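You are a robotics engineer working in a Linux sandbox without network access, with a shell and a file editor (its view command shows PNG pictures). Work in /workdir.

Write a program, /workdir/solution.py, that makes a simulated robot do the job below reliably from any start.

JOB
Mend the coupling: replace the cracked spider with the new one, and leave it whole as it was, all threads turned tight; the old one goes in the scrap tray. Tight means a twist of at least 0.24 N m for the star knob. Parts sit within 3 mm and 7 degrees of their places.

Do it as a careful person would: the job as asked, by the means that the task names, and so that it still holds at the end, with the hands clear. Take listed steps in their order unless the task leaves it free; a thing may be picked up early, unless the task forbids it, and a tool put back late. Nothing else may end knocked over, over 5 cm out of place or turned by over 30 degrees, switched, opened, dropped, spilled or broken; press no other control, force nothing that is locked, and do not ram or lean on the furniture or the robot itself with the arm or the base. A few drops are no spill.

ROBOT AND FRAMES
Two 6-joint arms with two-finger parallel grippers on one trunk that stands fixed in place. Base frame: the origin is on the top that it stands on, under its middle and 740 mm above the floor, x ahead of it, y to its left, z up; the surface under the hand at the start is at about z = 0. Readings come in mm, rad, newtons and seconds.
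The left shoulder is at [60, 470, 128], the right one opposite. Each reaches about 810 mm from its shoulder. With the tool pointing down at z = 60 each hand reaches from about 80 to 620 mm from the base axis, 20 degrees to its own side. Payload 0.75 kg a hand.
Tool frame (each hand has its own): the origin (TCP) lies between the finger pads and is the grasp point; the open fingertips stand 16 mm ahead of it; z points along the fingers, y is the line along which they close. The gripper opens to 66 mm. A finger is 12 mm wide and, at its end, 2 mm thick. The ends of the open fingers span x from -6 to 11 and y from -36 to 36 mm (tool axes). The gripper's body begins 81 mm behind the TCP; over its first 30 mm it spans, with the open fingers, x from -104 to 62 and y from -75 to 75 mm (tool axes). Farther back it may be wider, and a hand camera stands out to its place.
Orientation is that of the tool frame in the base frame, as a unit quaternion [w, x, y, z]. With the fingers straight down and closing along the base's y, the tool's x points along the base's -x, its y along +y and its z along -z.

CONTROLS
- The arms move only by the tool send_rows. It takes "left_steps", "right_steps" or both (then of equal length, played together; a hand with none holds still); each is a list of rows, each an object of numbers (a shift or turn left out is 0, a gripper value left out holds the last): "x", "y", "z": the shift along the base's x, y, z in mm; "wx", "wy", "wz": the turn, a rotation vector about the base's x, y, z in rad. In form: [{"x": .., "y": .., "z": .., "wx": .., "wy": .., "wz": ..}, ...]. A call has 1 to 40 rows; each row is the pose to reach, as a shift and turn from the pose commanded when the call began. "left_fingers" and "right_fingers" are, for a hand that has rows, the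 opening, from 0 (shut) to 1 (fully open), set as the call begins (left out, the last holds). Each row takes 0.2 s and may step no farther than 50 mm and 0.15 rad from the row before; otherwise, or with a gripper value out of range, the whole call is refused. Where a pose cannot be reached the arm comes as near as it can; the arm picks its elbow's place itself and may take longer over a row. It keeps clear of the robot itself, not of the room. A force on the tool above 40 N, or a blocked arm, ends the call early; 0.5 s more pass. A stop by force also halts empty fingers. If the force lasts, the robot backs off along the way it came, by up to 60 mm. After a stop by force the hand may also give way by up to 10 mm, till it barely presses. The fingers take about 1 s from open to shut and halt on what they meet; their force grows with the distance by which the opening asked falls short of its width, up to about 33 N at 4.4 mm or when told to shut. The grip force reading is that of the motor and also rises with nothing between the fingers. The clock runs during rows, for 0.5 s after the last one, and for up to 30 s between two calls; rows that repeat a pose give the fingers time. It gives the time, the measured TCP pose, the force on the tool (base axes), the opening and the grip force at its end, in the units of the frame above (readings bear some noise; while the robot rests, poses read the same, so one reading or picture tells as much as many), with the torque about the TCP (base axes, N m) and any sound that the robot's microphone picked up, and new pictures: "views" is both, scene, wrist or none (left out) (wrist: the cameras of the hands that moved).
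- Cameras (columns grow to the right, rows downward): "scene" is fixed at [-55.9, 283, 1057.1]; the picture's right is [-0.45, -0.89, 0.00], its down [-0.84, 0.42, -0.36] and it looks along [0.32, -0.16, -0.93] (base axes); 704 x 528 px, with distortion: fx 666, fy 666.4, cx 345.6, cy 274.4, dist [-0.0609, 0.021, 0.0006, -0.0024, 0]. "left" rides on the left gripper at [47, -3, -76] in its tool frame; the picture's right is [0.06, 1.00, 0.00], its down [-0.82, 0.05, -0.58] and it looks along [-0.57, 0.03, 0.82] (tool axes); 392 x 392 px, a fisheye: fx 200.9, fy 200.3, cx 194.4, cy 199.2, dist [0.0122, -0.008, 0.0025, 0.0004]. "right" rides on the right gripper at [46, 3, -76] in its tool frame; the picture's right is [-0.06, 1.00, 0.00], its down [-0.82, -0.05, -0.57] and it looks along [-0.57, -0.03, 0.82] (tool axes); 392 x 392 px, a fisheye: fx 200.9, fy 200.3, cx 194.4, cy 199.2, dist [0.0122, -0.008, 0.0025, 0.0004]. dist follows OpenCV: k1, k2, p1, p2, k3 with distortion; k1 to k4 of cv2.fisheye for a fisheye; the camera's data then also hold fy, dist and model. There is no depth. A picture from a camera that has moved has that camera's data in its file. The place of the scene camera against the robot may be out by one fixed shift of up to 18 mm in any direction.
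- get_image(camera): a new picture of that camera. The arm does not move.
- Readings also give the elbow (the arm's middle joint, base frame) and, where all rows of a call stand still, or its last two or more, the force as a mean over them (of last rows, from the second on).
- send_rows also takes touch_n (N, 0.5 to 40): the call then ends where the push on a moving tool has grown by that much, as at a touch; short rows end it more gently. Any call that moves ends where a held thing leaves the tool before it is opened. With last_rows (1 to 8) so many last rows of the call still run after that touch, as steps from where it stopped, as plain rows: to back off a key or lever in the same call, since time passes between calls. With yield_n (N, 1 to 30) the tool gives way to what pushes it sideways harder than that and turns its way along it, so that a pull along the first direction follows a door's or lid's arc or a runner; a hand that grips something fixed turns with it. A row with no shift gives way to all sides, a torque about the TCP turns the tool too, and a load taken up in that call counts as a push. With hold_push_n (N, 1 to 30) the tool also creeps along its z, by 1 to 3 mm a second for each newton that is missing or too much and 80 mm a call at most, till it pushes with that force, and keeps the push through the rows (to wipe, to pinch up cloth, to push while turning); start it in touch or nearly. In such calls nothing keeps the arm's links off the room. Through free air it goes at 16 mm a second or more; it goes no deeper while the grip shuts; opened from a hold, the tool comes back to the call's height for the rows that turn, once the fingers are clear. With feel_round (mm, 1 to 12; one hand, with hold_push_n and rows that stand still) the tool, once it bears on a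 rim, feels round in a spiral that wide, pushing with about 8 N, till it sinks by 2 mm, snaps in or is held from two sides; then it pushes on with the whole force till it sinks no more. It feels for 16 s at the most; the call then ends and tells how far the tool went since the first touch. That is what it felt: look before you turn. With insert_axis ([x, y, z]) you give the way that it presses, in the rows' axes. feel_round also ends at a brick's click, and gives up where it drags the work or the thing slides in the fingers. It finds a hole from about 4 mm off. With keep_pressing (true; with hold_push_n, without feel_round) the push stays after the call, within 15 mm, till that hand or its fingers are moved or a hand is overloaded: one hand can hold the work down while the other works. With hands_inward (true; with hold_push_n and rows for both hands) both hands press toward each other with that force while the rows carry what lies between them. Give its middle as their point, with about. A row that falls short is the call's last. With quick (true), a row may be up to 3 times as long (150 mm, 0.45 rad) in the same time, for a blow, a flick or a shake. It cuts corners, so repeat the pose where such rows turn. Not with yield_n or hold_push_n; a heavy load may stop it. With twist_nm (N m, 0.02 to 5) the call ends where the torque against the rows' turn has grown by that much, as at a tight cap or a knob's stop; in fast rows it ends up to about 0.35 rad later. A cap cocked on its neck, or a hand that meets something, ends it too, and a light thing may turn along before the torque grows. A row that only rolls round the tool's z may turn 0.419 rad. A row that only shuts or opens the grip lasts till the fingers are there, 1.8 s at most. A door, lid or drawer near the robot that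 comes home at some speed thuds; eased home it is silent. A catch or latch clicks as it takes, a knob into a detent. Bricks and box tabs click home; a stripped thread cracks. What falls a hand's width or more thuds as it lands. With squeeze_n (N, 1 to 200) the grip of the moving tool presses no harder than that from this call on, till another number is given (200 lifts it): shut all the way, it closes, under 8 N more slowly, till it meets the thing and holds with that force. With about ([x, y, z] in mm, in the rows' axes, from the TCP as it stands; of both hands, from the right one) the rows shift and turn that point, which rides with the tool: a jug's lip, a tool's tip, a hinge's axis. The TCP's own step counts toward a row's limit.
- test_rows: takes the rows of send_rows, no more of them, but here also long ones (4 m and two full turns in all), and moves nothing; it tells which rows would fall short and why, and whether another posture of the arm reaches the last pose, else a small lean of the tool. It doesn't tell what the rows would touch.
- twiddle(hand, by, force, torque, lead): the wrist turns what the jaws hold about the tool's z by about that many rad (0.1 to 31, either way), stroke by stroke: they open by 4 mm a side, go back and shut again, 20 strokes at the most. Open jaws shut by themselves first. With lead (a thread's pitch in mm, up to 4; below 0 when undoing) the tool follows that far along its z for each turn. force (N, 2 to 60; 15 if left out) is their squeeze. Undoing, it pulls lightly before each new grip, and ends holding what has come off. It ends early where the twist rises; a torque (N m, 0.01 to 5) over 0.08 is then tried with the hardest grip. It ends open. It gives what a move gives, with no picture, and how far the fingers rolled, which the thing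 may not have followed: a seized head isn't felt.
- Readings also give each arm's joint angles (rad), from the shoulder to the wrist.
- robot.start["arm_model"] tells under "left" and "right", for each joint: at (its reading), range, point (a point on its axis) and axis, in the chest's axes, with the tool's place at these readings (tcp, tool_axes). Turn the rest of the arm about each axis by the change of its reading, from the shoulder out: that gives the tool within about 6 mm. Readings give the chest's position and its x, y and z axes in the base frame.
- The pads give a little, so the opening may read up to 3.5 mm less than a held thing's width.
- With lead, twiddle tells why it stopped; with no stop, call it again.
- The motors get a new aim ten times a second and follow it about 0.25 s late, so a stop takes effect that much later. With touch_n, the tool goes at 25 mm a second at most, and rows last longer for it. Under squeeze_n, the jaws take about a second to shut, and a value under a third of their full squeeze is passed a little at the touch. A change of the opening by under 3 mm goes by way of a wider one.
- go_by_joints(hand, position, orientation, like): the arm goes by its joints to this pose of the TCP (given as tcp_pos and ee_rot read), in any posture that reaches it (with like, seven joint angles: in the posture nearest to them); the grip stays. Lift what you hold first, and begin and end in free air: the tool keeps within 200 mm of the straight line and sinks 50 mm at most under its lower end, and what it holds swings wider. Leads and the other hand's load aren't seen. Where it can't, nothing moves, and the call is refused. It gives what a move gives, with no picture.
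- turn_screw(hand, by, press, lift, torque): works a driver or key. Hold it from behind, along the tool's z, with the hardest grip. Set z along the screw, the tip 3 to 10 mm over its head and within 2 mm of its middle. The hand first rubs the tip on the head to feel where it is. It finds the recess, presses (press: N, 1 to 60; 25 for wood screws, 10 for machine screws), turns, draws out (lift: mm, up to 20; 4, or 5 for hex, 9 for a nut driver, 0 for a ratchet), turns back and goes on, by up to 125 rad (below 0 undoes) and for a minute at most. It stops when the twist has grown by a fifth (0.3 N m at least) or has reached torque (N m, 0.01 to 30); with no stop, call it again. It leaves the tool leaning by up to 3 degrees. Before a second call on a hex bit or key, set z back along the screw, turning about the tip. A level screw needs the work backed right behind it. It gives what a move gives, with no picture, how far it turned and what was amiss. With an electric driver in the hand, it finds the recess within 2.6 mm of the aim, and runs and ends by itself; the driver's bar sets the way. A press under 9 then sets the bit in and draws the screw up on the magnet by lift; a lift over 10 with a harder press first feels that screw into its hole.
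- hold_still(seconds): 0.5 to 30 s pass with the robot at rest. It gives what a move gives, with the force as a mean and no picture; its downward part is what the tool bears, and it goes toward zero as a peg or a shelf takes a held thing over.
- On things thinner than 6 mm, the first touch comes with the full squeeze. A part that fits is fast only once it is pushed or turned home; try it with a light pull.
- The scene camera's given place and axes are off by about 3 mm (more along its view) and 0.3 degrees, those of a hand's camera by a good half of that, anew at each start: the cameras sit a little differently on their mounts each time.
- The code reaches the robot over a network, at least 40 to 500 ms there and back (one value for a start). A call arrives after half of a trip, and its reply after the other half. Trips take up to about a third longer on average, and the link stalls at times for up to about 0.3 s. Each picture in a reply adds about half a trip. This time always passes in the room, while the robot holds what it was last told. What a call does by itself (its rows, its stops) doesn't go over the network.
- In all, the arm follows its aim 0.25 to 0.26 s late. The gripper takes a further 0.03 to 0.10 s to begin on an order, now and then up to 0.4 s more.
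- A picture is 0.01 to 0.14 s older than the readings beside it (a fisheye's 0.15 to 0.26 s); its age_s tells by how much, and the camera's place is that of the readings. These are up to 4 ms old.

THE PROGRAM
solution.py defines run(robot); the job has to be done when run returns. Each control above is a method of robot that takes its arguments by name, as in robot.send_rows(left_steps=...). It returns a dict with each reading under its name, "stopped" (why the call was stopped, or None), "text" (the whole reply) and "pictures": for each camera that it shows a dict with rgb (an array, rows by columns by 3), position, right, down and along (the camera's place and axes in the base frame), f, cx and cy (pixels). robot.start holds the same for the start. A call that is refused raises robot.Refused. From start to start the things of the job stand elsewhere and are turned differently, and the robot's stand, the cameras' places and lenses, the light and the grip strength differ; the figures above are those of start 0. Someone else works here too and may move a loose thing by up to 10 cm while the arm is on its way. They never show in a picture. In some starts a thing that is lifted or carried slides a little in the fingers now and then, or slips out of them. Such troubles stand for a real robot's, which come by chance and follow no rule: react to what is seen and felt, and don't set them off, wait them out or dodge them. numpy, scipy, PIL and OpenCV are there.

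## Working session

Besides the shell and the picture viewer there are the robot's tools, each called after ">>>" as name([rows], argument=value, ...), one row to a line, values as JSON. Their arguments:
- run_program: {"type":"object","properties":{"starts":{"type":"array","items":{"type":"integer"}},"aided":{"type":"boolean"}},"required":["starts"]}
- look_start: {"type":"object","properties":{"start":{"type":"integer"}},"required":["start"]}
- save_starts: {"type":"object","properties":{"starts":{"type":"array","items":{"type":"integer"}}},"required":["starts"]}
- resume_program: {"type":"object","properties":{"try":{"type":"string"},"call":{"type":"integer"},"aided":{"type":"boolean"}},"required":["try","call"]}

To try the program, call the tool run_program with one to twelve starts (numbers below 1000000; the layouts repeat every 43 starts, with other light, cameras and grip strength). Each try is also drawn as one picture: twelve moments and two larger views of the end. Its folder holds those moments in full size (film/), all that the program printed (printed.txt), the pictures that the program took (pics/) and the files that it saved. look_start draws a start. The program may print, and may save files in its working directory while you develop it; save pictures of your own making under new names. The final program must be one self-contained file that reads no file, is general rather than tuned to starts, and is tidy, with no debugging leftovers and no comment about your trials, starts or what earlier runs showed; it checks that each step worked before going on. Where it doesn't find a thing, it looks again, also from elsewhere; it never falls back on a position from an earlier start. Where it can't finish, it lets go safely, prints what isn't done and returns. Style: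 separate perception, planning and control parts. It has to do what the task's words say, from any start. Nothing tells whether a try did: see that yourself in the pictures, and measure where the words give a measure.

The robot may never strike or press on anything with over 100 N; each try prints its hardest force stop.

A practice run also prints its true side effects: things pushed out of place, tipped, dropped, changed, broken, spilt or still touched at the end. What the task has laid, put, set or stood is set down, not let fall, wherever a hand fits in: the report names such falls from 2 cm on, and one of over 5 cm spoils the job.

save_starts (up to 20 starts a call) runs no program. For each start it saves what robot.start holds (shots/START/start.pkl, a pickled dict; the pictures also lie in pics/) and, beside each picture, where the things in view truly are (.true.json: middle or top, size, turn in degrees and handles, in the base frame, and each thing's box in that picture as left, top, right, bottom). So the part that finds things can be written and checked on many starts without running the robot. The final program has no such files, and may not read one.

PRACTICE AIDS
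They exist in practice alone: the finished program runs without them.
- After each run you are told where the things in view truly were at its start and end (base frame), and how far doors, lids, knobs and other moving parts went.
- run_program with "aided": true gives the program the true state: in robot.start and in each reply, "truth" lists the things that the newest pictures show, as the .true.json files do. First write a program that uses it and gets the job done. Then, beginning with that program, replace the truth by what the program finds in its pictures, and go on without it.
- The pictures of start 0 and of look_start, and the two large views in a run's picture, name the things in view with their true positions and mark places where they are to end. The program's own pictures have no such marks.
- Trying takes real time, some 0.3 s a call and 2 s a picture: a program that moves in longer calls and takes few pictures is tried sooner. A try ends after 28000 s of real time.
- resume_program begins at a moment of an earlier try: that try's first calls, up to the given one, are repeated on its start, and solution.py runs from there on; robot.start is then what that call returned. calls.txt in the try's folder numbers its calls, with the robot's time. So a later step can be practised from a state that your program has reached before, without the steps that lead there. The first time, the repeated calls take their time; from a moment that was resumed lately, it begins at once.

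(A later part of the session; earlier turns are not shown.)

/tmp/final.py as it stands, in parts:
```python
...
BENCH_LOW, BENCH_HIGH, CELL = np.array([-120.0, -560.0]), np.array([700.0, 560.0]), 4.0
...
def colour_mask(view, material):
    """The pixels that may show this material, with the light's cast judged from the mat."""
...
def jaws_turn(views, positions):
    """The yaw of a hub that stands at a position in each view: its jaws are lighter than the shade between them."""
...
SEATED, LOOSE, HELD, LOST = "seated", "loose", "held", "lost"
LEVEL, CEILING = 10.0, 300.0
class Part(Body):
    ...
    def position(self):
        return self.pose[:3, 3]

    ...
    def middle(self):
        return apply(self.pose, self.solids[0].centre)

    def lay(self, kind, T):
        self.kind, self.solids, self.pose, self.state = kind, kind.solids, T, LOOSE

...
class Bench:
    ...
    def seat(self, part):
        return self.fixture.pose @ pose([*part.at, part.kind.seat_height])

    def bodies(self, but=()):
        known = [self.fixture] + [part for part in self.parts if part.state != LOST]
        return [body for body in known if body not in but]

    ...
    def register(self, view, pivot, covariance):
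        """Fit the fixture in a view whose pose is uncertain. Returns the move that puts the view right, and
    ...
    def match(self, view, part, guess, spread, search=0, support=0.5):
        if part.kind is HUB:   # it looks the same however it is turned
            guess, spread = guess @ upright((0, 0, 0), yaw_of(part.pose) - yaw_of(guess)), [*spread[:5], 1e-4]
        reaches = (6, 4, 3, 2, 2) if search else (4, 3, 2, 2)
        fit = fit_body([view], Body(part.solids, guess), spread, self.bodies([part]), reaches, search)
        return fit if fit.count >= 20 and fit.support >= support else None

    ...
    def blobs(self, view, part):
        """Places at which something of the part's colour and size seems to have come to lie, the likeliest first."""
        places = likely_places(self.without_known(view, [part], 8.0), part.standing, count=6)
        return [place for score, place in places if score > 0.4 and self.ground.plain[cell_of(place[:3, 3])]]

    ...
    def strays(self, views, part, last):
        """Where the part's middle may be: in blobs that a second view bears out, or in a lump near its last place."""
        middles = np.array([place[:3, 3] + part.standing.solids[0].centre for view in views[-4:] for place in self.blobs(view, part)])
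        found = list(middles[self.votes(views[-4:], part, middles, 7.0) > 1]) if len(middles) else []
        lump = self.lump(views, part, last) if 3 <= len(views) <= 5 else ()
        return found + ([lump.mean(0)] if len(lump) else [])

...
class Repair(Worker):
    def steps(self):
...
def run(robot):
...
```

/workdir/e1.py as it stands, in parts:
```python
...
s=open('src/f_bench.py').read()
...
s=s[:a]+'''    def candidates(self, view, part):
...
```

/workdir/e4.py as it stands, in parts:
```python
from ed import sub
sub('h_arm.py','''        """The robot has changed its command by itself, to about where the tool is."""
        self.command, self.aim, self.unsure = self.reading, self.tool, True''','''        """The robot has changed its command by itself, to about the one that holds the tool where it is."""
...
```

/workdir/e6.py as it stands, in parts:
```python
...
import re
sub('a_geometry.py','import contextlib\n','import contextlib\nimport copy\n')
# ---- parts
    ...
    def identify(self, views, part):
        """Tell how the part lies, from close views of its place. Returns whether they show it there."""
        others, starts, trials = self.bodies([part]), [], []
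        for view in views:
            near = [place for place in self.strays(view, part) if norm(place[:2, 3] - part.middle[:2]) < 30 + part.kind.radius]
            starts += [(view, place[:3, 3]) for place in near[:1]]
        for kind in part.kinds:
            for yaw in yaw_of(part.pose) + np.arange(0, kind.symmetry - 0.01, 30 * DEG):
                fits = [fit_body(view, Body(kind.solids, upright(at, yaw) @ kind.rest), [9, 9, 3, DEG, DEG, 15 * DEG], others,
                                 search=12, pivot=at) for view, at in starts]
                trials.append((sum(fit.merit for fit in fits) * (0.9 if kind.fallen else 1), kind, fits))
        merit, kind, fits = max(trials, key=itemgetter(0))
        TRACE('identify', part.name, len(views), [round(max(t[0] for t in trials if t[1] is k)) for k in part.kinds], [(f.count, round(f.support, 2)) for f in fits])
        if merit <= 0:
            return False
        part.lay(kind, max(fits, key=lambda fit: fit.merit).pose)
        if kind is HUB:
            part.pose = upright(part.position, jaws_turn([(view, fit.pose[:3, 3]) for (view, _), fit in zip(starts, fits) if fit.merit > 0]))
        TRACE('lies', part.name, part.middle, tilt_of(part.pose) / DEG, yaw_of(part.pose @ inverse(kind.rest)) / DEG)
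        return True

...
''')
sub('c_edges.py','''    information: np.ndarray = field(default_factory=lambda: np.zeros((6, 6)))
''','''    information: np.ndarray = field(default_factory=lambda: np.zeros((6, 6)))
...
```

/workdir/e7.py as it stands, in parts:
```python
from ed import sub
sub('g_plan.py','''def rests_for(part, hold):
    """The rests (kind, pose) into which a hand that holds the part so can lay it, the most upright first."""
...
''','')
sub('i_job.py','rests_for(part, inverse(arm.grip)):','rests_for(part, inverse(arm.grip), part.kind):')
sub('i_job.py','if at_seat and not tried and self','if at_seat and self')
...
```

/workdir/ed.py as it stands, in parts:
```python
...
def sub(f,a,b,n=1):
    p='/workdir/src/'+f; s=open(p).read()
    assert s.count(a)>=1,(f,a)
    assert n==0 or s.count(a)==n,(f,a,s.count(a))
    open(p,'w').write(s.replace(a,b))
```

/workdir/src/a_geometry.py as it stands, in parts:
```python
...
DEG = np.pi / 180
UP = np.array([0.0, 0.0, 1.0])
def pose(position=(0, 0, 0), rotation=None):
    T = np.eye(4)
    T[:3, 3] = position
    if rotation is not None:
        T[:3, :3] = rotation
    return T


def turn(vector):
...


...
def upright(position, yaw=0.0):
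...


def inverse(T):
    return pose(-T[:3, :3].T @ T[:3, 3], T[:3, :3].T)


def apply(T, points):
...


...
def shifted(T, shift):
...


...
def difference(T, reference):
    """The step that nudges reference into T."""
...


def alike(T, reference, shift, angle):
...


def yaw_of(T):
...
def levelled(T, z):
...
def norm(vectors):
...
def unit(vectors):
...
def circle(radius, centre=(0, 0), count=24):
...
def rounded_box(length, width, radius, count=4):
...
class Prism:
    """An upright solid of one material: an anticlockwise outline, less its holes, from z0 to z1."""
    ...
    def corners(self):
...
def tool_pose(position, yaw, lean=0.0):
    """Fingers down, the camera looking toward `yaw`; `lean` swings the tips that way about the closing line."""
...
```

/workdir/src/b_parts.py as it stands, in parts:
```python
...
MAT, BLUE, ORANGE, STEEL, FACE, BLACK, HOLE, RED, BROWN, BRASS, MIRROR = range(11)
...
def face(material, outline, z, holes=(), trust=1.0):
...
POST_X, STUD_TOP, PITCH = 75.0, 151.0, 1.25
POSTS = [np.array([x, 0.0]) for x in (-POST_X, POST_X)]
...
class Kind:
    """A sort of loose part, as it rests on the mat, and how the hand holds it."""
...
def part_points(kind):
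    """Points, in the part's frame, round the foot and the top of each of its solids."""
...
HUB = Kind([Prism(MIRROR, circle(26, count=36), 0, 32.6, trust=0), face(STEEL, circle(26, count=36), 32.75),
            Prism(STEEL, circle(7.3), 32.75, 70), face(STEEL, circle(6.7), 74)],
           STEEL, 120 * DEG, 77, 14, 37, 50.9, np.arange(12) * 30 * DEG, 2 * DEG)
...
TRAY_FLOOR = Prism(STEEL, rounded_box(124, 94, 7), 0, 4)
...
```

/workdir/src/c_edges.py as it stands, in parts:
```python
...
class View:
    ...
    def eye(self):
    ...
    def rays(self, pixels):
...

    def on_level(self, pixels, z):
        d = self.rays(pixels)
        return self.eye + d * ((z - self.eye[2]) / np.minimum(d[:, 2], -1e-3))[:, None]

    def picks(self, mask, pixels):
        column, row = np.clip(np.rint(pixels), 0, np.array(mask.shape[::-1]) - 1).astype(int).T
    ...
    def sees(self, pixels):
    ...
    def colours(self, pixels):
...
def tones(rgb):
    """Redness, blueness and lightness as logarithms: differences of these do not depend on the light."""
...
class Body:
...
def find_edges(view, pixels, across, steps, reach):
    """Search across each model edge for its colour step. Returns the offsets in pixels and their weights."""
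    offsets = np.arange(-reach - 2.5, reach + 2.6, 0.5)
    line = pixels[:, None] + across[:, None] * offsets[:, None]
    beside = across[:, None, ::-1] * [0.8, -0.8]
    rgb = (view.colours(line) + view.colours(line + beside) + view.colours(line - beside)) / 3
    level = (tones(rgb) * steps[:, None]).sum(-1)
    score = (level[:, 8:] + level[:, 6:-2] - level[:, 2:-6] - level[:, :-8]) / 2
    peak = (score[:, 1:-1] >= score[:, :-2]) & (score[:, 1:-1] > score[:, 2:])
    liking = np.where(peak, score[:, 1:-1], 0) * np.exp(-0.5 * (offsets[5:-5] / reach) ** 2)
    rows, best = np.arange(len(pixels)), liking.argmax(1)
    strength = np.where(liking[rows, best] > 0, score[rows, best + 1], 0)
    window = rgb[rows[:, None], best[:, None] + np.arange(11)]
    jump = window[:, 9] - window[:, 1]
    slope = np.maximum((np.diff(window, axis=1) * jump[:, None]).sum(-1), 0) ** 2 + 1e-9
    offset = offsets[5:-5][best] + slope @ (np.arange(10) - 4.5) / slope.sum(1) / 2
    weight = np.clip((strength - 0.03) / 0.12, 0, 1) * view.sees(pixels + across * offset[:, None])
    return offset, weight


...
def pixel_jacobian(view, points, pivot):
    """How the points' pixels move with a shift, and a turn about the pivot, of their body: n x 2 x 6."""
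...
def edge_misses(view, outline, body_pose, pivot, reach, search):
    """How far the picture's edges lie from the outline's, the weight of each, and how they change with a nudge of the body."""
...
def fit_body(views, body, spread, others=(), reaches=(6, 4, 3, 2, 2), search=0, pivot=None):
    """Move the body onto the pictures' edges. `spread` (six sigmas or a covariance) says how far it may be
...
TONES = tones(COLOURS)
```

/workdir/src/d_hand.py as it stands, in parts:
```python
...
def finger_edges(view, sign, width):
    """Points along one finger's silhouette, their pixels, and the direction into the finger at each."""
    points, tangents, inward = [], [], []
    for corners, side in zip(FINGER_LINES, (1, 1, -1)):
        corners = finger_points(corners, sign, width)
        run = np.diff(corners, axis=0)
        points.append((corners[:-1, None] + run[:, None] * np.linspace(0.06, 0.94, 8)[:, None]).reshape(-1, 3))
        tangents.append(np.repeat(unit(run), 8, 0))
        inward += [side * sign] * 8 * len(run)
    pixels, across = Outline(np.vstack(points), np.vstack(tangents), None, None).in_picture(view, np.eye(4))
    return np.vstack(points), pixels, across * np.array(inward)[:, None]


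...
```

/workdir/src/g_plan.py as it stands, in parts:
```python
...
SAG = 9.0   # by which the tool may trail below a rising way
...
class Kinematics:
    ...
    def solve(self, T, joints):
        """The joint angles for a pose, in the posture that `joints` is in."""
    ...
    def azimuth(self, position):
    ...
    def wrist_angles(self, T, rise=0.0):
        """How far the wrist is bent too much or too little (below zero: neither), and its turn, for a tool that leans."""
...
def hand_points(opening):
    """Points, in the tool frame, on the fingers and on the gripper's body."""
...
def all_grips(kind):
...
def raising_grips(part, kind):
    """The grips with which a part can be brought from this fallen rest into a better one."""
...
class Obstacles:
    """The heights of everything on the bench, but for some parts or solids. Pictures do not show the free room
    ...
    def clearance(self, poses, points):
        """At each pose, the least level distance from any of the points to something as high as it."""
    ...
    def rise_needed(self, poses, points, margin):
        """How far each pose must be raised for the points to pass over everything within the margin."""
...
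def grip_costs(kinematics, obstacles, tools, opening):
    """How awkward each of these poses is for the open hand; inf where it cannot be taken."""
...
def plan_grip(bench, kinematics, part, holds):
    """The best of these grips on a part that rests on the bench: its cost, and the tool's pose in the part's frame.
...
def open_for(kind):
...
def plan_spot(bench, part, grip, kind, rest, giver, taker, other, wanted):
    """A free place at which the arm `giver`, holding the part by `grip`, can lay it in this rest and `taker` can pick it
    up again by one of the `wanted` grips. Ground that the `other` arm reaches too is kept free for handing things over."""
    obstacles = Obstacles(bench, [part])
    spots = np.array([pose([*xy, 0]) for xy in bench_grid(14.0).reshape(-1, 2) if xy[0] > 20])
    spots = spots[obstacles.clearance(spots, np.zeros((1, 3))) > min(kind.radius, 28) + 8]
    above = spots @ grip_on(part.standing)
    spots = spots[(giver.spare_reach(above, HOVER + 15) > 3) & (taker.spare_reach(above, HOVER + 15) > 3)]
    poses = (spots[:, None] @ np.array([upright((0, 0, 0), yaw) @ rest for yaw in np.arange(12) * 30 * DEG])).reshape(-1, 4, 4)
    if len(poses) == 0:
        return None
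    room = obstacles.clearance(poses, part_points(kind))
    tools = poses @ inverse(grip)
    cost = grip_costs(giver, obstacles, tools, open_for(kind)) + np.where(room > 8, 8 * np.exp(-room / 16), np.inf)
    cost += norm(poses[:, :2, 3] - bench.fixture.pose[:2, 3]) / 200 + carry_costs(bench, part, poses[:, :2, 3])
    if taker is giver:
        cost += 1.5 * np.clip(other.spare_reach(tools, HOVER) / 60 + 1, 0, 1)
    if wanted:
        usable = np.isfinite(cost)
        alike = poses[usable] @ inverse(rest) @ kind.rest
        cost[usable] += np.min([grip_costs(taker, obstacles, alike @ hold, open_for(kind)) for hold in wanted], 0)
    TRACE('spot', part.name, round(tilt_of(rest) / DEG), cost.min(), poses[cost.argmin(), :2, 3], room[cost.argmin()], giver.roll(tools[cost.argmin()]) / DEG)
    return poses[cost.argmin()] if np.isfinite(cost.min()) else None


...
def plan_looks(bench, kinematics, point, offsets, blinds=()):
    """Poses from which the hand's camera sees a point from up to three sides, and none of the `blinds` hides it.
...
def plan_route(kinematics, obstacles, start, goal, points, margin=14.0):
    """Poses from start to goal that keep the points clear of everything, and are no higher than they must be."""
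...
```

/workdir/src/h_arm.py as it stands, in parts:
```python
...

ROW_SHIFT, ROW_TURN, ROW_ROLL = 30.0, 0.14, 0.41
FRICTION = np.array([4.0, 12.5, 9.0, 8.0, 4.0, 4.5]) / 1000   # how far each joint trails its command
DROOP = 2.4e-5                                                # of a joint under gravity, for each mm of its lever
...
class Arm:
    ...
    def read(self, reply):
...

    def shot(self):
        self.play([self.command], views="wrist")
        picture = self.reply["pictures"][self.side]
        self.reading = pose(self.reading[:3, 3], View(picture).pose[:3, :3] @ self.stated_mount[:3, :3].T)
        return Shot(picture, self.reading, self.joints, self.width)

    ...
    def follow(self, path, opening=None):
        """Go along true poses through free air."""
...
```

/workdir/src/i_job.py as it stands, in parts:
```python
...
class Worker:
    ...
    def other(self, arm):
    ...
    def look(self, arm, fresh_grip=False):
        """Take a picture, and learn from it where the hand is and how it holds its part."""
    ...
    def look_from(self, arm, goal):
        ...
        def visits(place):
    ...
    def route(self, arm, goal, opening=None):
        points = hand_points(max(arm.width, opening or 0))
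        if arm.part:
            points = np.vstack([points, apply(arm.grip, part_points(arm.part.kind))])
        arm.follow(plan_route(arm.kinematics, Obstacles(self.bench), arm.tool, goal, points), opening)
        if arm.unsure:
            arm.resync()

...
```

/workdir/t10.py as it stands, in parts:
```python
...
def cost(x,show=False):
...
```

```bash
cd /workdir && python3 -c "import black" 2>&1 | tail -1; python3 -c "import yapf" 2>&1 | tail -1; cp -r src bak/src_ctx9a; grep -n -E '^.{121,}$' src/*.py | grep -v "TRACE(" | sed 's/^src\///; s/_[a-z]*\.py//'
```

```text
ModuleNotFoundError: No module named 'black'
ModuleNotFoundError: No module named 'yapf'
b:36:               Prism(STEEL, circle(3.95, at, 16), 125, STUD_TOP - 0.1, trust=0.5), face(FACE, circle(3.45, at, 16), STUD_TOP))])
b:69:        """The same part, given a spin and then fallen over toward x. The fingers close along y, and `reach` past its middle."""
b:73:        return replace(self, solids=solids, rest=shifted(T, UP * middle), grip_height=max(middle + 16 - reach, 18.5), grip_width=width, **lying)
b:84:BRIDGE = Kind([Prism(ORANGE, rounded_box(186.1, 36.2, 18.09, 9), 0, 12, [circle(8.5)] + [circle(4.8, at, 16) for at in POSTS]),
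b:90:OLD_SPIDER, NEW_SPIDER = (Kind([Prism(colour, spider_outline(), 1, 15)], colour, 60 * DEG, 75, 14, 20, 54.5, np.arange(6) * 60 * DEG, 2 * DEG)
b:97:HUB_SIDE = [Prism(STEEL, circle(26, count=36), 14, 32.75), Prism(STEEL, circle(7.3), 32.75, 74), Prism(STEEL, circle(25), 0, 14, trust=0)]
b:98:# The ways in which parts lie on the mat after a fall, best first. (The bridge, whose faces are alike, topples flat from its one.)
b:104:           BRIDGE: [BRIDGE] + [BRIDGE.tipped(tilt * DEG, BRIDGE.solids, BRIDGE.grip_width) for tilt in range(10, 70, 10)]
c:166:    change = ((tones(view.colours(spots + step)) - tones(view.colours(spots - step))) * outline.steps[pick, None]).sum(-1)
c:191:    """How far the picture's edges lie from the outline's, the weight of each, and how they change with a nudge of the body."""
c:197:    return offset, weight, outline.trust, np.einsum("ni,nij->nj", across, pixel_jacobian(view, apply(body_pose, outline.points), pivot))
c:209:        misses = [edge_misses(view, outline, T, anchor[:3, 3], reach, search) for view, outline in outlines if len(outline.points) >= 8]
d:47:            yield view, pixels, across, -np.einsum("ni,nij->nj", across, pixel_jacobian(view, points, np.zeros(3))[..., :3])
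d:49:    shifts = np.array(list(itertools.product(np.arange(-5, 5.1, 0.5), np.arange(-5, 5.1, 0.5), np.arange(-5, 5.1, 2.5))))
e:35:    usual = [np.median(tone[greenish]) if greenish.sum() > 500 else known for tone, known in zip((red, blue, light), TONES[MAT])]
e:65:    coloured = np.where(seen, view.picks(colour_mask(view, kind.colour), pixels).reshape(seen.shape), 0.3).astype(np.float32)
e:87:        facing = np.clip(outward @ unit(view.eye[:2] - position[:2]) - 0.5, 0, 0.3) * view.sees(pixels).reshape(-1, 360).all(0)
f:76:        return np.vstack([np.zeros((0, 3))] + [np.c_[np.eye(6)[:, :2], np.r_[np.cross(UP, tool - pivot), UP]] for tool in tools])
f:83:    x, y, yaw = change = -np.linalg.solve(information, sum(H.T @ own.gain @ own.errors for H, own in zip(effects, calibrations)))
f:164:        """The loose parts still to be fitted that lie within this gap of the part at any of these places, the nearest first."""
f:165:        things = [thing for thing in self.parts if thing.state == LOOSE and thing not in (part, self.old_spider, self.tray)]
f:166:        gaps = [norm(np.array(places)[:, None, :2] - apply(thing.pose, part_points(thing.kind))[:, :2]).min() - part.kind.radius for thing in things]
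f:175:        options = dict(search=min(3 * unsure, 24), reaches=(8, 6, 4, 3, 2, 2)) if unsure > 3.5 else dict(reaches=(4, 3, 2, 2))
f:192:        taken = [other for other in self.parts if other is not part and other.state in (SEATED, LOOSE) and other.kind is part.kind]
f:202:        fit = self.match(view, part, part.pose, [6, 6, 2, DEG, DEG, 10 * DEG], search=8, support=0.27 if part.kind.fallen else 0.38)
f:212:        """The pose of a held part in the tool frame: as it was, unless the view shows that it has slid or swung in the fingers."""
f:217:            return fit_body([view], body, axes @ np.diag(np.square(spread)) @ axes.T, self.bodies([part]), pivot=tool[:3, 3], **options)
f:241:            fit = self.match(view, part, shifted(self.seat(part), UP * rise), [2, 2, 5, 0.1, 0.1, 0.2], search=6, support=0.6)
f:268:            off = view.picks(ndimage.distance_transform_edt(~colour_mask(view, part.kind.colour)), pixels) * norm(reach) / view.focal[0]
f:278:        points = np.stack(np.meshgrid(around[0] + across, around[1] + across, np.arange(3, 170, 5.0), indexing="ij"), -1)
f:286:        middles = np.array([place[:3, 3] + part.standing.solids[0].centre for view in views[-4:] for place in self.blobs(view, part)])
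f:293:        near = [[place[:3, 3] for place in self.blobs(view, part) if norm(place[:2, 3] - part.middle[:2]) < 30 + part.kind.radius] for view in views]
f:297:                for yaw in yaw_of(part.pose) + np.arange(0, kind.symmetry - 0.01, (10 if part.standing is BRIDGE else 30) * DEG):
f:298:                    yield kind, fit_body(views, Body(kind.solids, upright(at, yaw) @ kind.rest), [9, 9, 3, DEG, DEG, 15 * DEG],
f:313:            roll = 1e-4 if part.standing is HUB else 20 * DEG   # the hub looks the same however it is turned about its axis
f:316:            yield kind, fit_body(views, Body(kind.solids, T), covariance, self.bodies([part]), (8, 6, 4, 3, 2, 2), 10, middle)
f:323:                singles = [fit_body([view], Body(kind.solids, fit.pose), [2, 2, 1.5, DEG, DEG, DEG], self.bodies([part]), (4, 3, 2, 2))
f:326:                    yield sum(single.merit for single in singles) * liking * (0.9 if kind.fallen else 1), fit.pose, singles
f:335:        part.lay(kind, upright(T[:3, 3], jaws_turn(views, [single.pose[:3, 3] for single in singles])) if kind is HUB else T)
f:340:        """Points under a part of this kind, at the pose T, at which the view shows the edges of something on the mat."""
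g:13:LEAN_FADES = ((1.0, 1), (0.75, 3))   # the share of its lean that the tool keeps over either end of a way, and how fast that fades
g:29:        self.upper_arm, self.forearm, self.hand_length = norm(np.diff([self.shoulder, elbow, wrist, self.tool[:3, 3]], axis=0))
g:66:        """How far the wrist is bent too much or too little (below zero: neither), and its turn, for a tool that leans."""
g:99:    return pose((offset, 0, 0)) @ inverse(kind.rest) @ tool_pose((0, 0, kind.grip_height - 10 + 5 * abs(lean)), yaw, lean) @ pose((0, 0, -10))
g:116:        spins = [kind.rest @ upright((0, 0, 0), spin) for spin in np.arange(0, 2 * np.pi - 0.01, part.standing.symmetry)]
g:141:        for body, solid in ((body, solid) for body in known if body not in but for solid in body.solids if solid not in but):
g:143:            loops = [apply(body.pose, np.c_[loop, np.full(len(loop), solid.z1)])[:, :2] for loop in (solid.outline, *solid.holes)]
g:148:        self.distance = np.array([cv2.distanceTransform((beside_trunk & (self.height <= max(z - 3, 0))).astype(np.uint8), cv2.DIST_L2, 5)
g:190:    """A free place at which the arm `giver`, holding the part by `grip`, can lay it in this rest and `taker` can pick it
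g:191:    up again by one of the `wanted` grips. Ground that the `other` arm reaches too is kept free for handing things over."""
g:197:    poses = (spots[:, None] @ np.array([upright((0, 0, 0), yaw) @ rest for yaw in np.arange(12) * 30 * DEG])).reshape(-1, 4, 4)
g:234:                    and obstacles.rise_needed(tool, hand, 14.0) < 0 and obstacles.clearance(tool, hand) > 12 and tool[0, 3] > 0
g:243:    lowest, raised = 35 + max(1.2 * part.standing.radius, *(solid.z1 for solid in part.standing.solids)), max(part.middle[2] - 30, 0)
g:244:    return [(share * (lowest + rise + 12), raised + lowest + rise) for rise, share in ((0, 0.9), (35, 0.9), (0, 1.5), (70, 0.7), (120, 0.5))]
g:250:    poses = levelled(bench.tray.pose, TRAY_FLOOR.z1) @ np.array([upright((x, y, 0), yaw) for x in (-16, -8, 0, 8, 16) for y in (-6, 0, 6)
g:273:        poses = np.array([tool_pose(place, kinematics.azimuth(place) + np.interp(share, (0, 1), rolls)) @ pose(rotation=tilt)
g:275:        needed = ndimage.maximum_filter1d(places[:, 2] + np.maximum(obstacles.rise_needed(poses, points, margin) + SAG, 0), 2)
g:278:        highest = places[:, 2] - wrists[:, 2] + np.sqrt(np.maximum((kinematics.span - 3) ** 2 - norm(wrists[:, :2]) ** 2, 0))
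g:281:        short += 100 * max(kinematics.wrist_angles(poses)[0].max(), 0) + np.maximum(4 - obstacles.clearance(poses, points), 0).max()
h:31:    """Goals and `aim` are true poses of the tool; `command` and `reading` are in the robot's own, slightly wrong, terms."""
h:36:        self.kinematics = Kinematics(start["arm_model"][side], pose(start["chest position"], np.array(start["chest axes"]).T))
h:76:            rows = [dict(zip(("x", "y", "z", "wx", "wy", "wz"), map(float, difference(T, self.command)))) for T in chunk]
h:94:        self.call(self.robot.go_by_joints, hand=self.side, position=self.command[:3, 3].tolist(), orientation=[w, x, y, z],
h:137:            if norm(miss[:2]) < tolerance and abs(miss[2]) < 1.5 + tolerance and norm(miss[3:]) < (0.4 + 0.5 * tolerance) * DEG:
h:152:        """How hard the tool bears on something below it: the mm by which it is held back, or a like share of the force."""
h:156:        """Go straight down, at most till the aim is at `lowest`. Returns whether the burden grew by `push` over `free`."""
i:8:ROCKING = (0, 1, 2, -1, -2, -3, -4, 3, 4, 0)   # turns, in units of a part's play, with which it is coaxed in where it catches
i:88:        found = self.bench.register(view, self.bench.fixture.pose[:3, 3], np.diag(np.square([8, 8, 8, 0.003, 0.003, 0.015])))
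i:131:        yield from (self.look_from(arm, tool) for tool in plan_looks(self.bench, arm.kinematics, position, ((20, 230), (100, 200))))
i:164:            place = min(self.bench.strays(views, part, last), key=lambda at: (visits(at), norm(at[:2] - last[:2])), default=None)
i:186:            if part.state == LOOSE and (fit is None or fit.support < 0.8 or part.standing is HUB):   # its jaws do not show from above
i:218:            points = np.vstack([hand_points(arm.width)] + ([apply(arm.grip, part_points(arm.part.kind))] if arm.part else []))
i:298:            place = plan_spot(self.bench, part, arm.grip, kind, rest, arm.kinematics, taker.kinematics, self.other(arm).kinematics, wanted)
i:318:                onward = [(hand, raising_grips(part, part.kind), 0.0) for hand in self.arms] if part.kind.fallen else [(arm, square, 0.0)]
i:319:                moves = [(hand, all_grips(part.kind), rounds * (4.5 if part.kind.fallen else 2.5)) for hand in self.arms]
i:320:                plans = [(*plan_grip(self.bench, hand.kinematics, part, holds), hand, extra) for hand, holds, extra in onward + moves]
i:329:            if arm.part is part and not part.kind.fallen and any(alike(inverse(arm.grip), hold, 20, 10 * DEG) for hold in square):
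i:343:        """Offer the held part to its seat, twice if need be. If it will not go in, set it down, to be looked at and gripped anew."""
i:377:        """Lower the held part till its foot is at the height `home`. Where it catches, rock it, then feel round this widely.
j:16:        yield from ((f"take off the {part.name}", partial(self.take_off, part)) for part in (*bench.knobs, bench.bridge, bench.hub))
j:18:        yield from ((f"fit the {part.name}", partial(self.fit, part)) for part in (bench.new_spider, bench.hub, bench.bridge))
j:23:        """The arm for all work at the coupling's axis, and its tool's yaw there: the fingers then keep well away from the posts."""
```

```bash
cd /workdir && cat > same.py <<'E'
"""Replay logged replies to a program and report the first call that differs: same.py program.py run..."""
import sys,pickle,numpy as np,cv2,importlib.util,multiprocessing as mp
class Differs(BaseException): pass
class Fake:
    Refused=KeyError
    def __init__(s,run):
        s.f=open(f'/workdir/runs/{run}/log.pkl','rb'); s.start=pickle.load(s.f); s.n=0
    def __getattr__(s,name):
        def call(**k):
            s.n+=1
            try: n,old,r=pickle.load(s.f)
            except EOFError: raise Differs(f'extra call {s.n}')
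            def flat(v):
                if isinstance(v,dict): return [x for a in sorted(v) for x in flat(v[a])]
                if isinstance(v,(list,tuple)): return [x for a in v for x in flat(a)]
                return [v] if not isinstance(v,str) else [hash(v)%1000]
            a,b=np.array(flat(k),float),np.array(flat(old),float)
            if n!=name or a.shape!=b.shape or np.abs(a-b).max()>0.05: raise Differs(f'call {s.n} {n} {name} {a.shape} {b.shape}')
            for p in r['pictures'].values(): p['rgb']=cv2.imdecode(p['rgb'],1)
            return r
        return call
def one(run):
    cv2.setNumThreads(1)
    spec=importlib.util.spec_from_file_location('prog',sys.argv[1]); m=importlib.util.module_from_spec(spec); sys.modules['prog']=m; spec.loader.exec_module(m)
    r=Fake(run)
    try: m.run(r); return f'{run} same, {r.n} calls'
    except Differs as d: return f'{run} DIFFERS {d}'
if __name__=='__main__':
    with mp.Pool(2) as p:
        for o in p.imap(one,sys.argv[2:]): print(o,flush=True)
E
export OMP_NUM_THREADS=1 OPENBLAS_NUM_THREADS=1; time python3 same.py /tmp/final.py 024_start92 024_start100
```

```text
024_start92 same, 583 calls
024_start100 same, 740 calls
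The coupling is mended.
The coupling is mended.
real	0m37.514s
user	1m5.146s
sys	0m1.236s
```

```bash
cd /workdir && cat > rf1.py <<'EOF'
import glob
R={}
def r(key,text,span=1):
    f,n=key.split(':'); R.setdefault(f,[]).append((int(n),span,text.strip('\n')))
r('b:36','''
               Prism(STEEL, circle(3.95, at, 16), 125, STUD_TOP - 0.1, trust=0.5),
               face(FACE, circle(3.45, at, 16), STUD_TOP))])''')
r('b:69','''
        """The same part, given a spin and then fallen over toward x.
        The fingers close along y, and `reach` past its middle."""''')
r('b:73','''
        grip_height = max(middle + 16 - reach, 18.5)
        return replace(self, solids=solids, rest=shifted(T, UP * middle), grip_height=grip_height, grip_width=width, **lying)''')
r('b:84','''
BRIDGE = Kind([Prism(ORANGE, rounded_box(186.1, 36.2, 18.09, 9), 0, 12,
                     holes=[circle(8.5)] + [circle(4.8, at, 16) for at in POSTS]),''')
r('c:166','''
    change = tones(view.colours(spots + step)) - tones(view.colours(spots - step))
    return shifts[np.clip((change * outline.steps[pick, None]).sum(-1), -0.05, 0.3).sum(0).argmax()]''',2)
r('c:191','''
    """How far the picture's edges lie from the outline's, the weight and trust of each,
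    and how they change with a nudge of the body."""''')
r('c:197','''
    J = pixel_jacobian(view, apply(body_pose, outline.points), pivot)
    return offset, weight, outline.trust, np.einsum("ni,nij->nj", across, J)''')
r('c:209','''
        misses = [edge_misses(view, outline, T, anchor[:3, 3], reach, search)
                  for view, outline in outlines if len(outline.points) >= 8]''')
r('d:47','''
            by_shift = pixel_jacobian(view, points, np.zeros(3))[..., :3]
            yield view, pixels, across, -np.einsum("ni,nij->nj", across, by_shift)''')
r('d:49','''
    shifts = np.array(list(itertools.product(*(np.arange(-5, 5.1, step) for step in (0.5, 0.5, 2.5)))))''')
r('e:35','''
    usual = [np.median(tone[greenish]) for tone in (red, blue, light)] if greenish.sum() > 500 else TONES[MAT]''')
r('e:65','''
    coloured = view.picks(colour_mask(view, kind.colour), pixels).reshape(seen.shape)
    coloured = np.where(seen, coloured, 0.3).astype(np.float32)''')
r('e:87','''
        seen = view.sees(pixels).reshape(-1, 360).all(0)
        facing = np.clip(outward @ unit(view.eye[:2] - position[:2]) - 0.5, 0, 0.3) * seen''')
r('f:76','''
        effects = [np.c_[np.eye(6)[:, :2], np.r_[np.cross(UP, tool - pivot), UP]] for tool in tools]
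        return np.vstack([np.zeros((0, 3)), *effects])''')
r('f:83','''
    pull = sum(H.T @ own.gain @ own.errors for H, own in zip(effects, calibrations))
    x, y, yaw = change = -np.linalg.solve(information, pull)''')
r('f:164','''
        """The loose parts still to be fitted that are within `gap` of the part at any of these places, nearest first."""
        things = [thing for thing in self.parts
                  if thing.state == LOOSE and thing not in (part, self.old_spider, self.tray)]
        outlines = [apply(thing.pose, part_points(thing.kind))[:, :2] for thing in things]
        gaps = [norm(np.array(places)[:, None, :2] - outline).min() - part.kind.radius for outline in outlines]''',3)
r('f:175','''
        reaches, search = ((8, 6, 4, 3, 2, 2), min(3 * unsure, 24)) if unsure > 3.5 else ((4, 3, 2, 2), 0)
        fit = fit_body([view], Body(solids, self.fixture.pose), 4 * covariance, others, reaches, search, pivot)''',2)
r('f:192','''
        taken = [other for other in self.parts
                 if other is not part and other.state in (SEATED, LOOSE) and other.kind is part.kind]''')
r('f:202','''
        support = 0.27 if part.kind.fallen else 0.38
        fit = self.match(view, part, part.pose, [6, 6, 2, DEG, DEG, 10 * DEG], search=8, support=support)''')
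r('f:212','''
        """A held part's pose in the tool frame: as it was, unless the view shows that it has slid or swung."""''')
r('f:217','''
            covariance = axes @ np.diag(np.square(spread)) @ axes.T
            return fit_body([view], body, covariance, self.bodies([part]), pivot=tool[:3, 3], **options)''')
r('f:241','''
            guess = shifted(self.seat(part), UP * rise)
            fit = self.match(view, part, guess, [2, 2, 5, 0.1, 0.1, 0.2], search=6, support=0.6)''')
r('f:268','''
            to_colour = ndimage.distance_transform_edt(~colour_mask(view, part.kind.colour))
            off = view.picks(to_colour, pixels) * norm(reach) / view.focal[0]''')
r('f:278','''
        axes = around[0] + across, around[1] + across, np.arange(3, 170, 5.0)
        points = np.stack(np.meshgrid(*axes, indexing="ij"), -1)''')
r('f:286','''
        middles = np.array([place[:3, 3] + part.standing.solids[0].centre
                            for view in views[-4:] for place in self.blobs(view, part)])''')
r('f:293','''
        near = [[place[:3, 3] for place in self.blobs(view, part)
                 if norm(place[:2, 3] - part.middle[:2]) < 30 + part.kind.radius] for view in views]
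        if not any(near):
            return
        at = np.median([places[0] for places in near if places], 0)
        step = (10 if part.standing is BRIDGE else 30) * DEG
        for kind in part.kinds:
            for yaw in yaw_of(part.pose) + np.arange(0, kind.symmetry - 0.01, step):
                body = Body(kind.solids, upright(at, yaw) @ kind.rest)
                yield kind, fit_body(views, body, [9, 9, 3, DEG, DEG, 15 * DEG], self.bodies([part]), search=12, pivot=at)''',7)
r('f:313','''
            # The hub looks the same however it is turned about its axis.
            spread = [8 * DEG, 8 * DEG, 1e-4] if part.standing is HUB else [20 * DEG, 6 * DEG, 6 * DEG]''',2)
r('f:316','''
            body = Body(kind.solids, T)
            yield kind, fit_body(views, body, covariance, self.bodies([part]), (8, 6, 4, 3, 2, 2), 10, middle)''')
r('f:323','''
                body, others = Body(kind.solids, fit.pose), self.bodies([part])
                singles = [fit_body([view], body, [2, 2, 1.5, DEG, DEG, DEG], others, (4, 3, 2, 2)) for view in views]
                if sum(single.count for single in singles) >= 45:
                    merit = sum(single.merit for single in singles) * liking * (0.9 if kind.fallen else 1)
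                    yield merit, fit.pose, singles''',4)
r('f:335','''
        if kind is HUB:
            T = upright(T[:3, 3], jaws_turn(views, [single.pose[:3, 3] for single in singles]))
        part.lay(kind, T)''')
r('f:340','''
        """Points under a part of this kind at the pose T where the view shows the edges of something on the mat."""''')
r('g:13','''
# The share of its lean that the tool keeps over either end of a way, and how fast that fades.
LEAN_FADES = ((1.0, 1), (0.75, 3))''')
r('g:29','''
        links = np.diff([self.shoulder, elbow, wrist, self.tool[:3, 3]], axis=0)
        self.upper_arm, self.forearm, self.hand_length = norm(links)''')
r('g:66','''
        """For a tool that leans: by how much the wrist is bent too far or too little (below zero: neither),
        and its turn."""''')
r('g:99','''
    pads = tool_pose((0, 0, kind.grip_height - 10 + 5 * abs(lean)), yaw, lean)
    return pose((offset, 0, 0)) @ inverse(kind.rest) @ pads @ pose((0, 0, -10))''')
r('g:116','''
        spins = [kind.rest @ spun(angle) for angle in np.arange(0, 2 * np.pi - 0.01, part.standing.symmetry)]''')
r('g:141','''
        solids = [(body, solid) for body in known if body not in but for solid in body.solids if solid not in but]
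        for body, solid in solids:''')
r('g:143','''
            loops = [apply(body.pose, np.c_[loop, np.full(len(loop), solid.z1)])[:, :2]
                     for loop in (solid.outline, *solid.holes)]''')
r('g:148','''
        free = [beside_trunk & (self.height <= max(z - 3, 0)) for z in np.arange(0, CEILING + 2 * LEVEL, LEVEL)]
        distances = [cv2.distanceTransform(level.astype(np.uint8), cv2.DIST_L2, 5) for level in free]
        self.distance = np.array(distances).clip(0, 50) * CELL''',2)
r('g:190','''
    """A free place at which the arm `giver`, holding the part by `grip`, can lay it in this rest, and `taker` can
    pick it up again by one of the `wanted` grips. Ground that the `other` arm reaches too is kept for handing over."""''',2)
r('g:197','''
    poses = (spots[:, None] @ np.array([spun(yaw) @ rest for yaw in np.arange(12) * 30 * DEG])).reshape(-1, 4, 4)''')
r('g:234','''
                    and tool[0, 3] > 0 and obstacles.clearance(tool, hand) > 12
                    and obstacles.rise_needed(tool, hand, 14.0) < 0''')
r('g:243','''
    lowest = 35 + max(1.2 * part.standing.radius, *(solid.z1 for solid in part.standing.solids))
    raised = max(part.middle[2] - 30, 0)
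    return [(share * (lowest + rise + 12), raised + lowest + rise)
            for rise, share in ((0, 0.9), (35, 0.9), (0, 1.5), (70, 0.7), (120, 0.5))]''',2)
r('g:250','''
    ways = itertools.product((-16, -8, 0, 8, 16), (-6, 0, 6), np.arange(36) * 10 * DEG)
    poses = levelled(bench.tray.pose, TRAY_FLOOR.z1) @ np.array([upright((x, y, 0), yaw) for x, y, yaw in ways])''',2)
r('g:273','''
        yaws = kinematics.azimuth(places) + np.interp(shares, (0, 1), rolls)
        poses = np.array([tool_pose(place, yaw) @ pose(rotation=tilt) for place, yaw, tilt in zip(places, yaws, tilts)])
        needed = places[:, 2] + np.maximum(obstacles.rise_needed(poses, points, margin) + SAG, 0)
        needed = ndimage.maximum_filter1d(needed, 2)''',3)
r('g:278','''
        headroom = np.sqrt(np.maximum((kinematics.span - 3) ** 2 - norm(wrists[:, :2]) ** 2, 0))
        highest = places[:, 2] - wrists[:, 2] + headroom''')
r('g:281','''
        short += 100 * max(kinematics.wrist_angles(poses)[0].max(), 0)
        short += np.maximum(4 - obstacles.clearance(poses, points), 0).max()''')
r('h:31','''
    """Goals and `aim` are true poses of the tool. `command` and `reading` are in the robot's own terms,
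    which are slightly wrong."""''')
r('h:36','''
        chest = pose(start["chest position"], np.array(start["chest axes"]).T)
        self.kinematics = Kinematics(start["arm_model"][side], chest)''')
r('h:76','''
            rows = [dict(zip(ROW_KEYS, map(float, difference(T, self.command)))) for T in chunk]''')
r('h:94','''
        self.call(self.robot.go_by_joints, hand=self.side, position=self.command[:3, 3].tolist(),
                  orientation=[w, x, y, z], like=list(self.reply[self.side + "_joint angles"]))''',2)
r('h:137','''
            if (norm(miss[:2]) < tolerance and abs(miss[2]) < 1.5 + tolerance
                    and norm(miss[3:]) < (0.4 + 0.5 * tolerance) * DEG):''')
r('h:152','''
        """How hard the tool bears on something below it: the mm by which it is held back, and the force in like terms."""''')
r('h:156','''
        """Go straight down, at most till the aim is at `lowest`.
        Returns whether the burden grew by `push` over `free`."""''')
r('i:8','''
ROCKING = (0, 1, 2, -1, -2, -3, -4, 3, 4, 0)   # turns, in units of its play, that coax a part in where it catches''')
r('i:88','''
        covariance = np.diag(np.square([8, 8, 8, 0.003, 0.003, 0.015]))
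        found = self.bench.register(view, self.bench.fixture.pose[:3, 3], covariance)''')
r('i:131','''
        for tool in plan_looks(self.bench, arm.kinematics, position, ((20, 230), (100, 200))):
            yield self.look_from(arm, tool)''')
r('i:164','''
            places = self.bench.strays(views, part, last)
            place = min(places, key=lambda at: (visits(at), norm(at[:2] - last[:2])), default=None)''')
r('i:186','''
            # The turn of the hub's jaws does not show from above, so a hub that has moved needs a closer look.
            if part.state == LOOSE and (fit is None or fit.support < 0.8 or part.standing is HUB):''')
r('i:218','''
            points = arm.hull()''')
r('i:298','''
            place = plan_spot(self.bench, part, arm.grip, kind, rest,
                              arm.kinematics, taker.kinematics, self.other(arm).kinematics, wanted)''')
r('i:318','''
                if part.kind.fallen:
                    ways = [(hand, raising_grips(part, part.kind), 0.0) for hand in self.arms]
                else:
                    ways = [(arm, square, 0.0)]
                ways += [(hand, all_grips(part.kind), rounds * (4.5 if part.kind.fallen else 2.5)) for hand in self.arms]
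                plans = [(*plan_grip(self.bench, hand.kinematics, part, holds), hand, extra) for hand, holds, extra in ways]''',3)
r('i:329','''
            upright_in_hand = arm.part is part and not part.kind.fallen
            if upright_in_hand and any(alike(inverse(arm.grip), hold, 20, 10 * DEG) for hold in square):''')
r('i:343','''
        """Offer the held part to its seat, twice if need be.
        If it will not go in, set it down, to be looked at and gripped anew."""''')
r('i:377','''
        """Lower the held part till its foot is at the height `home`. Where it catches, rock it, and then
        feel round this widely. Returns whether it went in."""''',2)
r('j:16','''
        for part in (*bench.knobs, bench.bridge, bench.hub):
            yield f"take off the {part.name}", partial(self.take_off, part)
        yield "put the cracked spider in the scrap tray", partial(self.scrap, bench.old_spider)
        for part in (bench.new_spider, bench.hub, bench.bridge):
            yield f"fit the {part.name}", partial(self.fit, part)
        for knob in bench.knobs:
            yield f"screw the {knob.name} tight", partial(self.screw_on, knob)''',4)
r('j:23','''
        """The arm for all work at the coupling's axis, and the yaw at which its fingers keep away from the posts."""''')
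for f,edits in R.items():
    p=glob.glob(f'src/{f}_*.py')[0]; L=open(p).read().split('\n')
    for n,span,text in sorted(edits,reverse=True): L[n-1:n-1+span]=text.split('\n')
    open(p,'w').write('\n'.join(L))
EOF
python3 rf1.py && python3 - <<'E'
from ed import sub
import re,glob
sub('a_geometry.py',"def inverse(T):","def spun(yaw):\n    return upright((0, 0, 0), yaw)\n\n\ndef inverse(T):")
for p in glob.glob('src/*.py'):
    t=open(p).read(); t2=t.replace("upright((0, 0, 0), ","spun(").replace("def spun(yaw):\n    return spun(yaw)","def spun(yaw):\n    return upright((0, 0, 0), yaw)")
    if t2!=t: open(p,'w').write(t2)
sub('h_arm.py',"ROW_SHIFT, ROW_TURN, ROW_ROLL = 30.0, 0.14, 0.41\n","ROW_KEYS = (\"x\", \"y\", \"z\", \"wx\", \"wy\", \"wz\")\nROW_SHIFT, ROW_TURN, ROW_ROLL = 30.0, 0.14, 0.41\n")
sub('h_arm.py',"    def shot(self):","""    def hull(self, opening=0.0):
        \"\"\"Points, in the tool frame, on the hand, opened at least this widely, and on what it holds.\"\"\"
        points = hand_points(max(self.width, opening))
        return np.vstack([points, apply(self.grip, part_points(self.part.kind))]) if self.part else points

    def shot(self):""")
sub('i_job.py',"""        points = hand_points(max(arm.width, opening or 0))
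        if arm.part:
            points = np.vstack([points, apply(arm.grip, part_points(arm.part.kind))])
        arm.follow(plan_route(arm.kinematics, Obstacles(self.bench), arm.tool, goal, points), opening)""","""        arm.follow(plan_route(arm.kinematics, Obstacles(self.bench), arm.tool, goal, arm.hull(opening or 0)), opening)""")
sub('i_job.py',"""            points = arm.hull()
            height = Obstacles(self.bench).rise_needed(arm.tool, points, 10.0)""","""            height = Obstacles(self.bench).rise_needed(arm.tool, arm.hull(), 10.0)""")
sub('c_edges.py',"""    def on_level(self, pixels, z):
        d = self.rays(pixels)
        return self.eye + d * ((z - self.eye[2]) / np.minimum(d[:, 2], -1e-3))[:, None]

""","")
sub('c_edges.py',"""    line = pixels[:, None] + across""","""    spots = pixels[:, None] + across""")
sub('c_edges.py',"(view.colours(line) + view.colours(line + beside) + view.colours(line - beside))","(view.colours(spots) + view.colours(spots + beside) + view.colours(spots - beside))")
sub('d_hand.py',"""        run = np.diff(corners, axis=0)
        points.append((corners[:-1, None] + run[:, None] * np.linspace(0.06, 0.94, 8)[:, None]).reshape(-1, 3))
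        tangents.append(np.repeat(unit(run), 8, 0))
        inward += [side * sign] * 8 * len(run)""","""        runs = np.diff(corners, axis=0)
        points.append((corners[:-1, None] + runs[:, None] * np.linspace(0.06, 0.94, 8)[:, None]).reshape(-1, 3))
        tangents.append(np.repeat(unit(runs), 8, 0))
        inward += [side * sign] * 8 * len(runs)""")
sub('g_plan.py',"""        alike = poses[usable] @ inverse(rest) @ kind.rest
        cost[usable] += np.min([grip_costs(taker, obstacles, alike @ hold, open_for(kind)) for hold in wanted], 0)""","""        lying = poses[usable] @ inverse(rest) @ kind.rest
        cost[usable] += np.min([grip_costs(taker, obstacles, lying @ hold, open_for(kind)) for hold in wanted], 0)""")
E
sed -n '/^KNOB = Kind/,$p' src/b_parts.py; sed -n '/^def plan_route/,$p' src/g_plan.py; grep -n -E '^.{121,}$' src/*.py | grep -v "TRACE(" | sed 's/^src\///; s/_[a-z]*\.py//' | grep -v "^b:[89]\|^b:10"
```

```text
KNOB = Kind([Prism(BLACK, star_outline(), 9.1, 21), Prism(BLACK, circle(8.8), 0, 9.1),
             face(HOLE, circle(4.7, count=16), 21.05), face(HOLE, circle(4.7, count=16), -0.05)],
            BLACK, 60 * DEG, 137, 14, 24, 30.7, np.arange(6) * 60 * DEG, thread=7.5)
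BRIDGE = Kind([Prism(ORANGE, rounded_box(186.1, 36.2, 18.09, 9), 0, 12,
                     holes=[circle(8.5)] + [circle(4.8, at, 16) for at in POSTS]),
               face(BRASS, circle(12.6), 12.05, [circle(8.5)], trust=0)],
              ORANGE, 180 * DEG, 125, 26, 19, 35.5, np.arange(2) * 180 * DEG, 0.6 * DEG, offsets=(0, -32, 32, -58, 58))
HUB = Kind([Prism(MIRROR, circle(26, count=36), 0, 32.6, trust=0), face(STEEL, circle(26, count=36), 32.75),
            Prism(STEEL, circle(7.3), 32.75, 70), face(STEEL, circle(6.7), 74)],
           STEEL, 120 * DEG, 77, 14, 37, 50.9, np.arange(12) * 30 * DEG, 2 * DEG)
OLD_SPIDER, NEW_SPIDER = (Kind([Prism(colour, spider_outline(), 1, 15)], colour, 60 * DEG, 75, 14, 20, 54.5, np.arange(6) * 60 * DEG, 2 * DEG)
                          for colour in (BROWN, RED))
TRAY_FLOOR = Prism(STEEL, rounded_box(124, 94, 7), 0, 4)
TRAY = Kind([Prism(STEEL, rounded_box(130, 100, 10), 0, 30, [TRAY_FLOOR.outline]), TRAY_FLOOR],
            STEEL, 180 * DEG, 0, 0, 0, 0, np.zeros(0))

JAW_HALF_ANGLE = 20   # degrees; the hub's jaws are at 60, 180 and 300
HUB_SIDE = [Prism(STEEL, circle(26, count=36), 14, 32.75), Prism(STEEL, circle(7.3), 32.75, 74), Prism(STEEL, circle(25), 0, 14, trust=0)]
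# The ways in which parts lie on the mat after a fall, best first. (The bridge, whose faces are alike, topples flat from its one.)
FALLEN = {KNOB: [KNOB.tipped(tilt * DEG, KNOB.solids, 35.0, UP * 30 * DEG) for tilt in (50, 90, 180)],
          HUB: [HUB.tipped(tilt * DEG, HUB_SIDE, HUB.grip_width) for tilt in (90, 114.5)],
          BRIDGE: [BRIDGE.tipped(0, BRIDGE.solids, 11.5, (63 * DEG, 0, 0))]}
# The ways in which they may lean on other things.
PROPPED = {HUB: [HUB] + [HUB.tipped(tilt * DEG, HUB_SIDE, HUB.grip_width) for tilt in range(15, 170, 15)],
           BRIDGE: [BRIDGE] + [BRIDGE.tipped(tilt * DEG, BRIDGE.solids, BRIDGE.grip_width) for tilt in range(10, 70, 10)]
           + [BRIDGE.tipped(tilt * DEG, BRIDGE.solids, 11.5, (90 * DEG, 0, 0), 3.0) for tilt in range(0, 70, 10)]}
def plan_route(kinematics, obstacles, start, goal, points, margin=14.0):
    """Poses from start to goal that keep the points clear of everything, and are no higher than they must be."""
    first, last = start[:3, 3], goal[:3, 3]
    rolls = kinematics.roll(start), kinematics.roll(goal)
    leans = [turn_vector(tool_pose(first, tool_yaw(T))[:3, :3].T @ T[:3, :3]) for T in (start, goal)]
    detours = [np.r_[heading(angle) * length, 0] for length in (60, 130) for angle in np.arange(8) * 45 * DEG]
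    swing = abs(rolls[1] - rolls[0]) + abs(wrap(kinematics.azimuth(last) - kinematics.azimuth(first)))
    vias = (first + last) / 2 + np.array([np.zeros(3), *detours * int(norm(last - first) > 60 or swing > 1)])
    best = np.inf, None
    for via, (kept, haste) in itertools.product(vias, LEAN_FADES[:1 + int(norm(np.array(leans)).max() > 0.2)]):
        length = norm(via - first) + norm(last - via)
        shares = np.linspace(0, 1, 2 + int(max(length / 20, swing / 0.12, 5 * haste - 5)))
        places = np.array([np.interp(shares, (0, 0.5, 1), column) for column in zip(first, via, last)]).T
        tilts = turn(np.clip(kept - haste * np.c_[shares, 1 - shares], 0, 1) @ leans)
        yaws = kinematics.azimuth(places) + np.interp(shares, (0, 1), rolls)
        poses = np.array([tool_pose(place, yaw) @ pose(rotation=tilt) for place, yaw, tilt in zip(places, yaws, tilts)])
        needed = places[:, 2] + np.maximum(obstacles.rise_needed(poses, points, margin) + SAG, 0)
        needed = ndimage.maximum_filter1d(needed, 2)
        needed = np.minimum(np.maximum.accumulate(needed), np.maximum.accumulate(needed[::-1])[::-1])
        wrists = kinematics.wrist(poses)
        headroom = np.sqrt(np.maximum((kinematics.span - 3) ** 2 - norm(wrists[:, :2]) ** 2, 0))
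        highest = places[:, 2] - wrists[:, 2] + headroom
        poses[:, 2, 3] = np.minimum(needed, np.maximum(highest, places[:, 2]))
        short = np.maximum(needed - poses[:, 2, 3], 0).mean() + np.maximum(-kinematics.spare_reach(poses), 0).max()
        short += 100 * max(kinematics.wrist_angles(poses)[0].max(), 0)
        short += np.maximum(4 - obstacles.clearance(poses, points), 0).max()
        cost = length + 1.5 * poses[:, 2, 3].max() + 200 * short + 10 * haste
        if cost < best[0]:
            best = cost, poses, short
    TRACE('route', first, last, len(best[1]), best[1][:, 2, 3].max(), best[2])
    return [*best[1], goal]
b:76:        return replace(self, solids=solids, rest=shifted(T, UP * middle), grip_height=grip_height, grip_width=width, **lying)
f:166:        """The loose parts still to be fitted that are within `gap` of the part at any of these places, nearest first."""
f:313:                yield kind, fit_body(views, body, [9, 9, 3, DEG, DEG, 15 * DEG], self.bodies([part]), search=12, pivot=at)
h:161:        """How hard the tool bears on something below it: the mm by which it is held back, and the force in like terms."""
i:323:                ways += [(hand, all_grips(part.kind), rounds * (4.5 if part.kind.fallen else 2.5)) for hand in self.arms]
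i:324:                plans = [(*plan_grip(self.bench, hand.kinematics, part, holds), hand, extra) for hand, holds, extra in ways]
```

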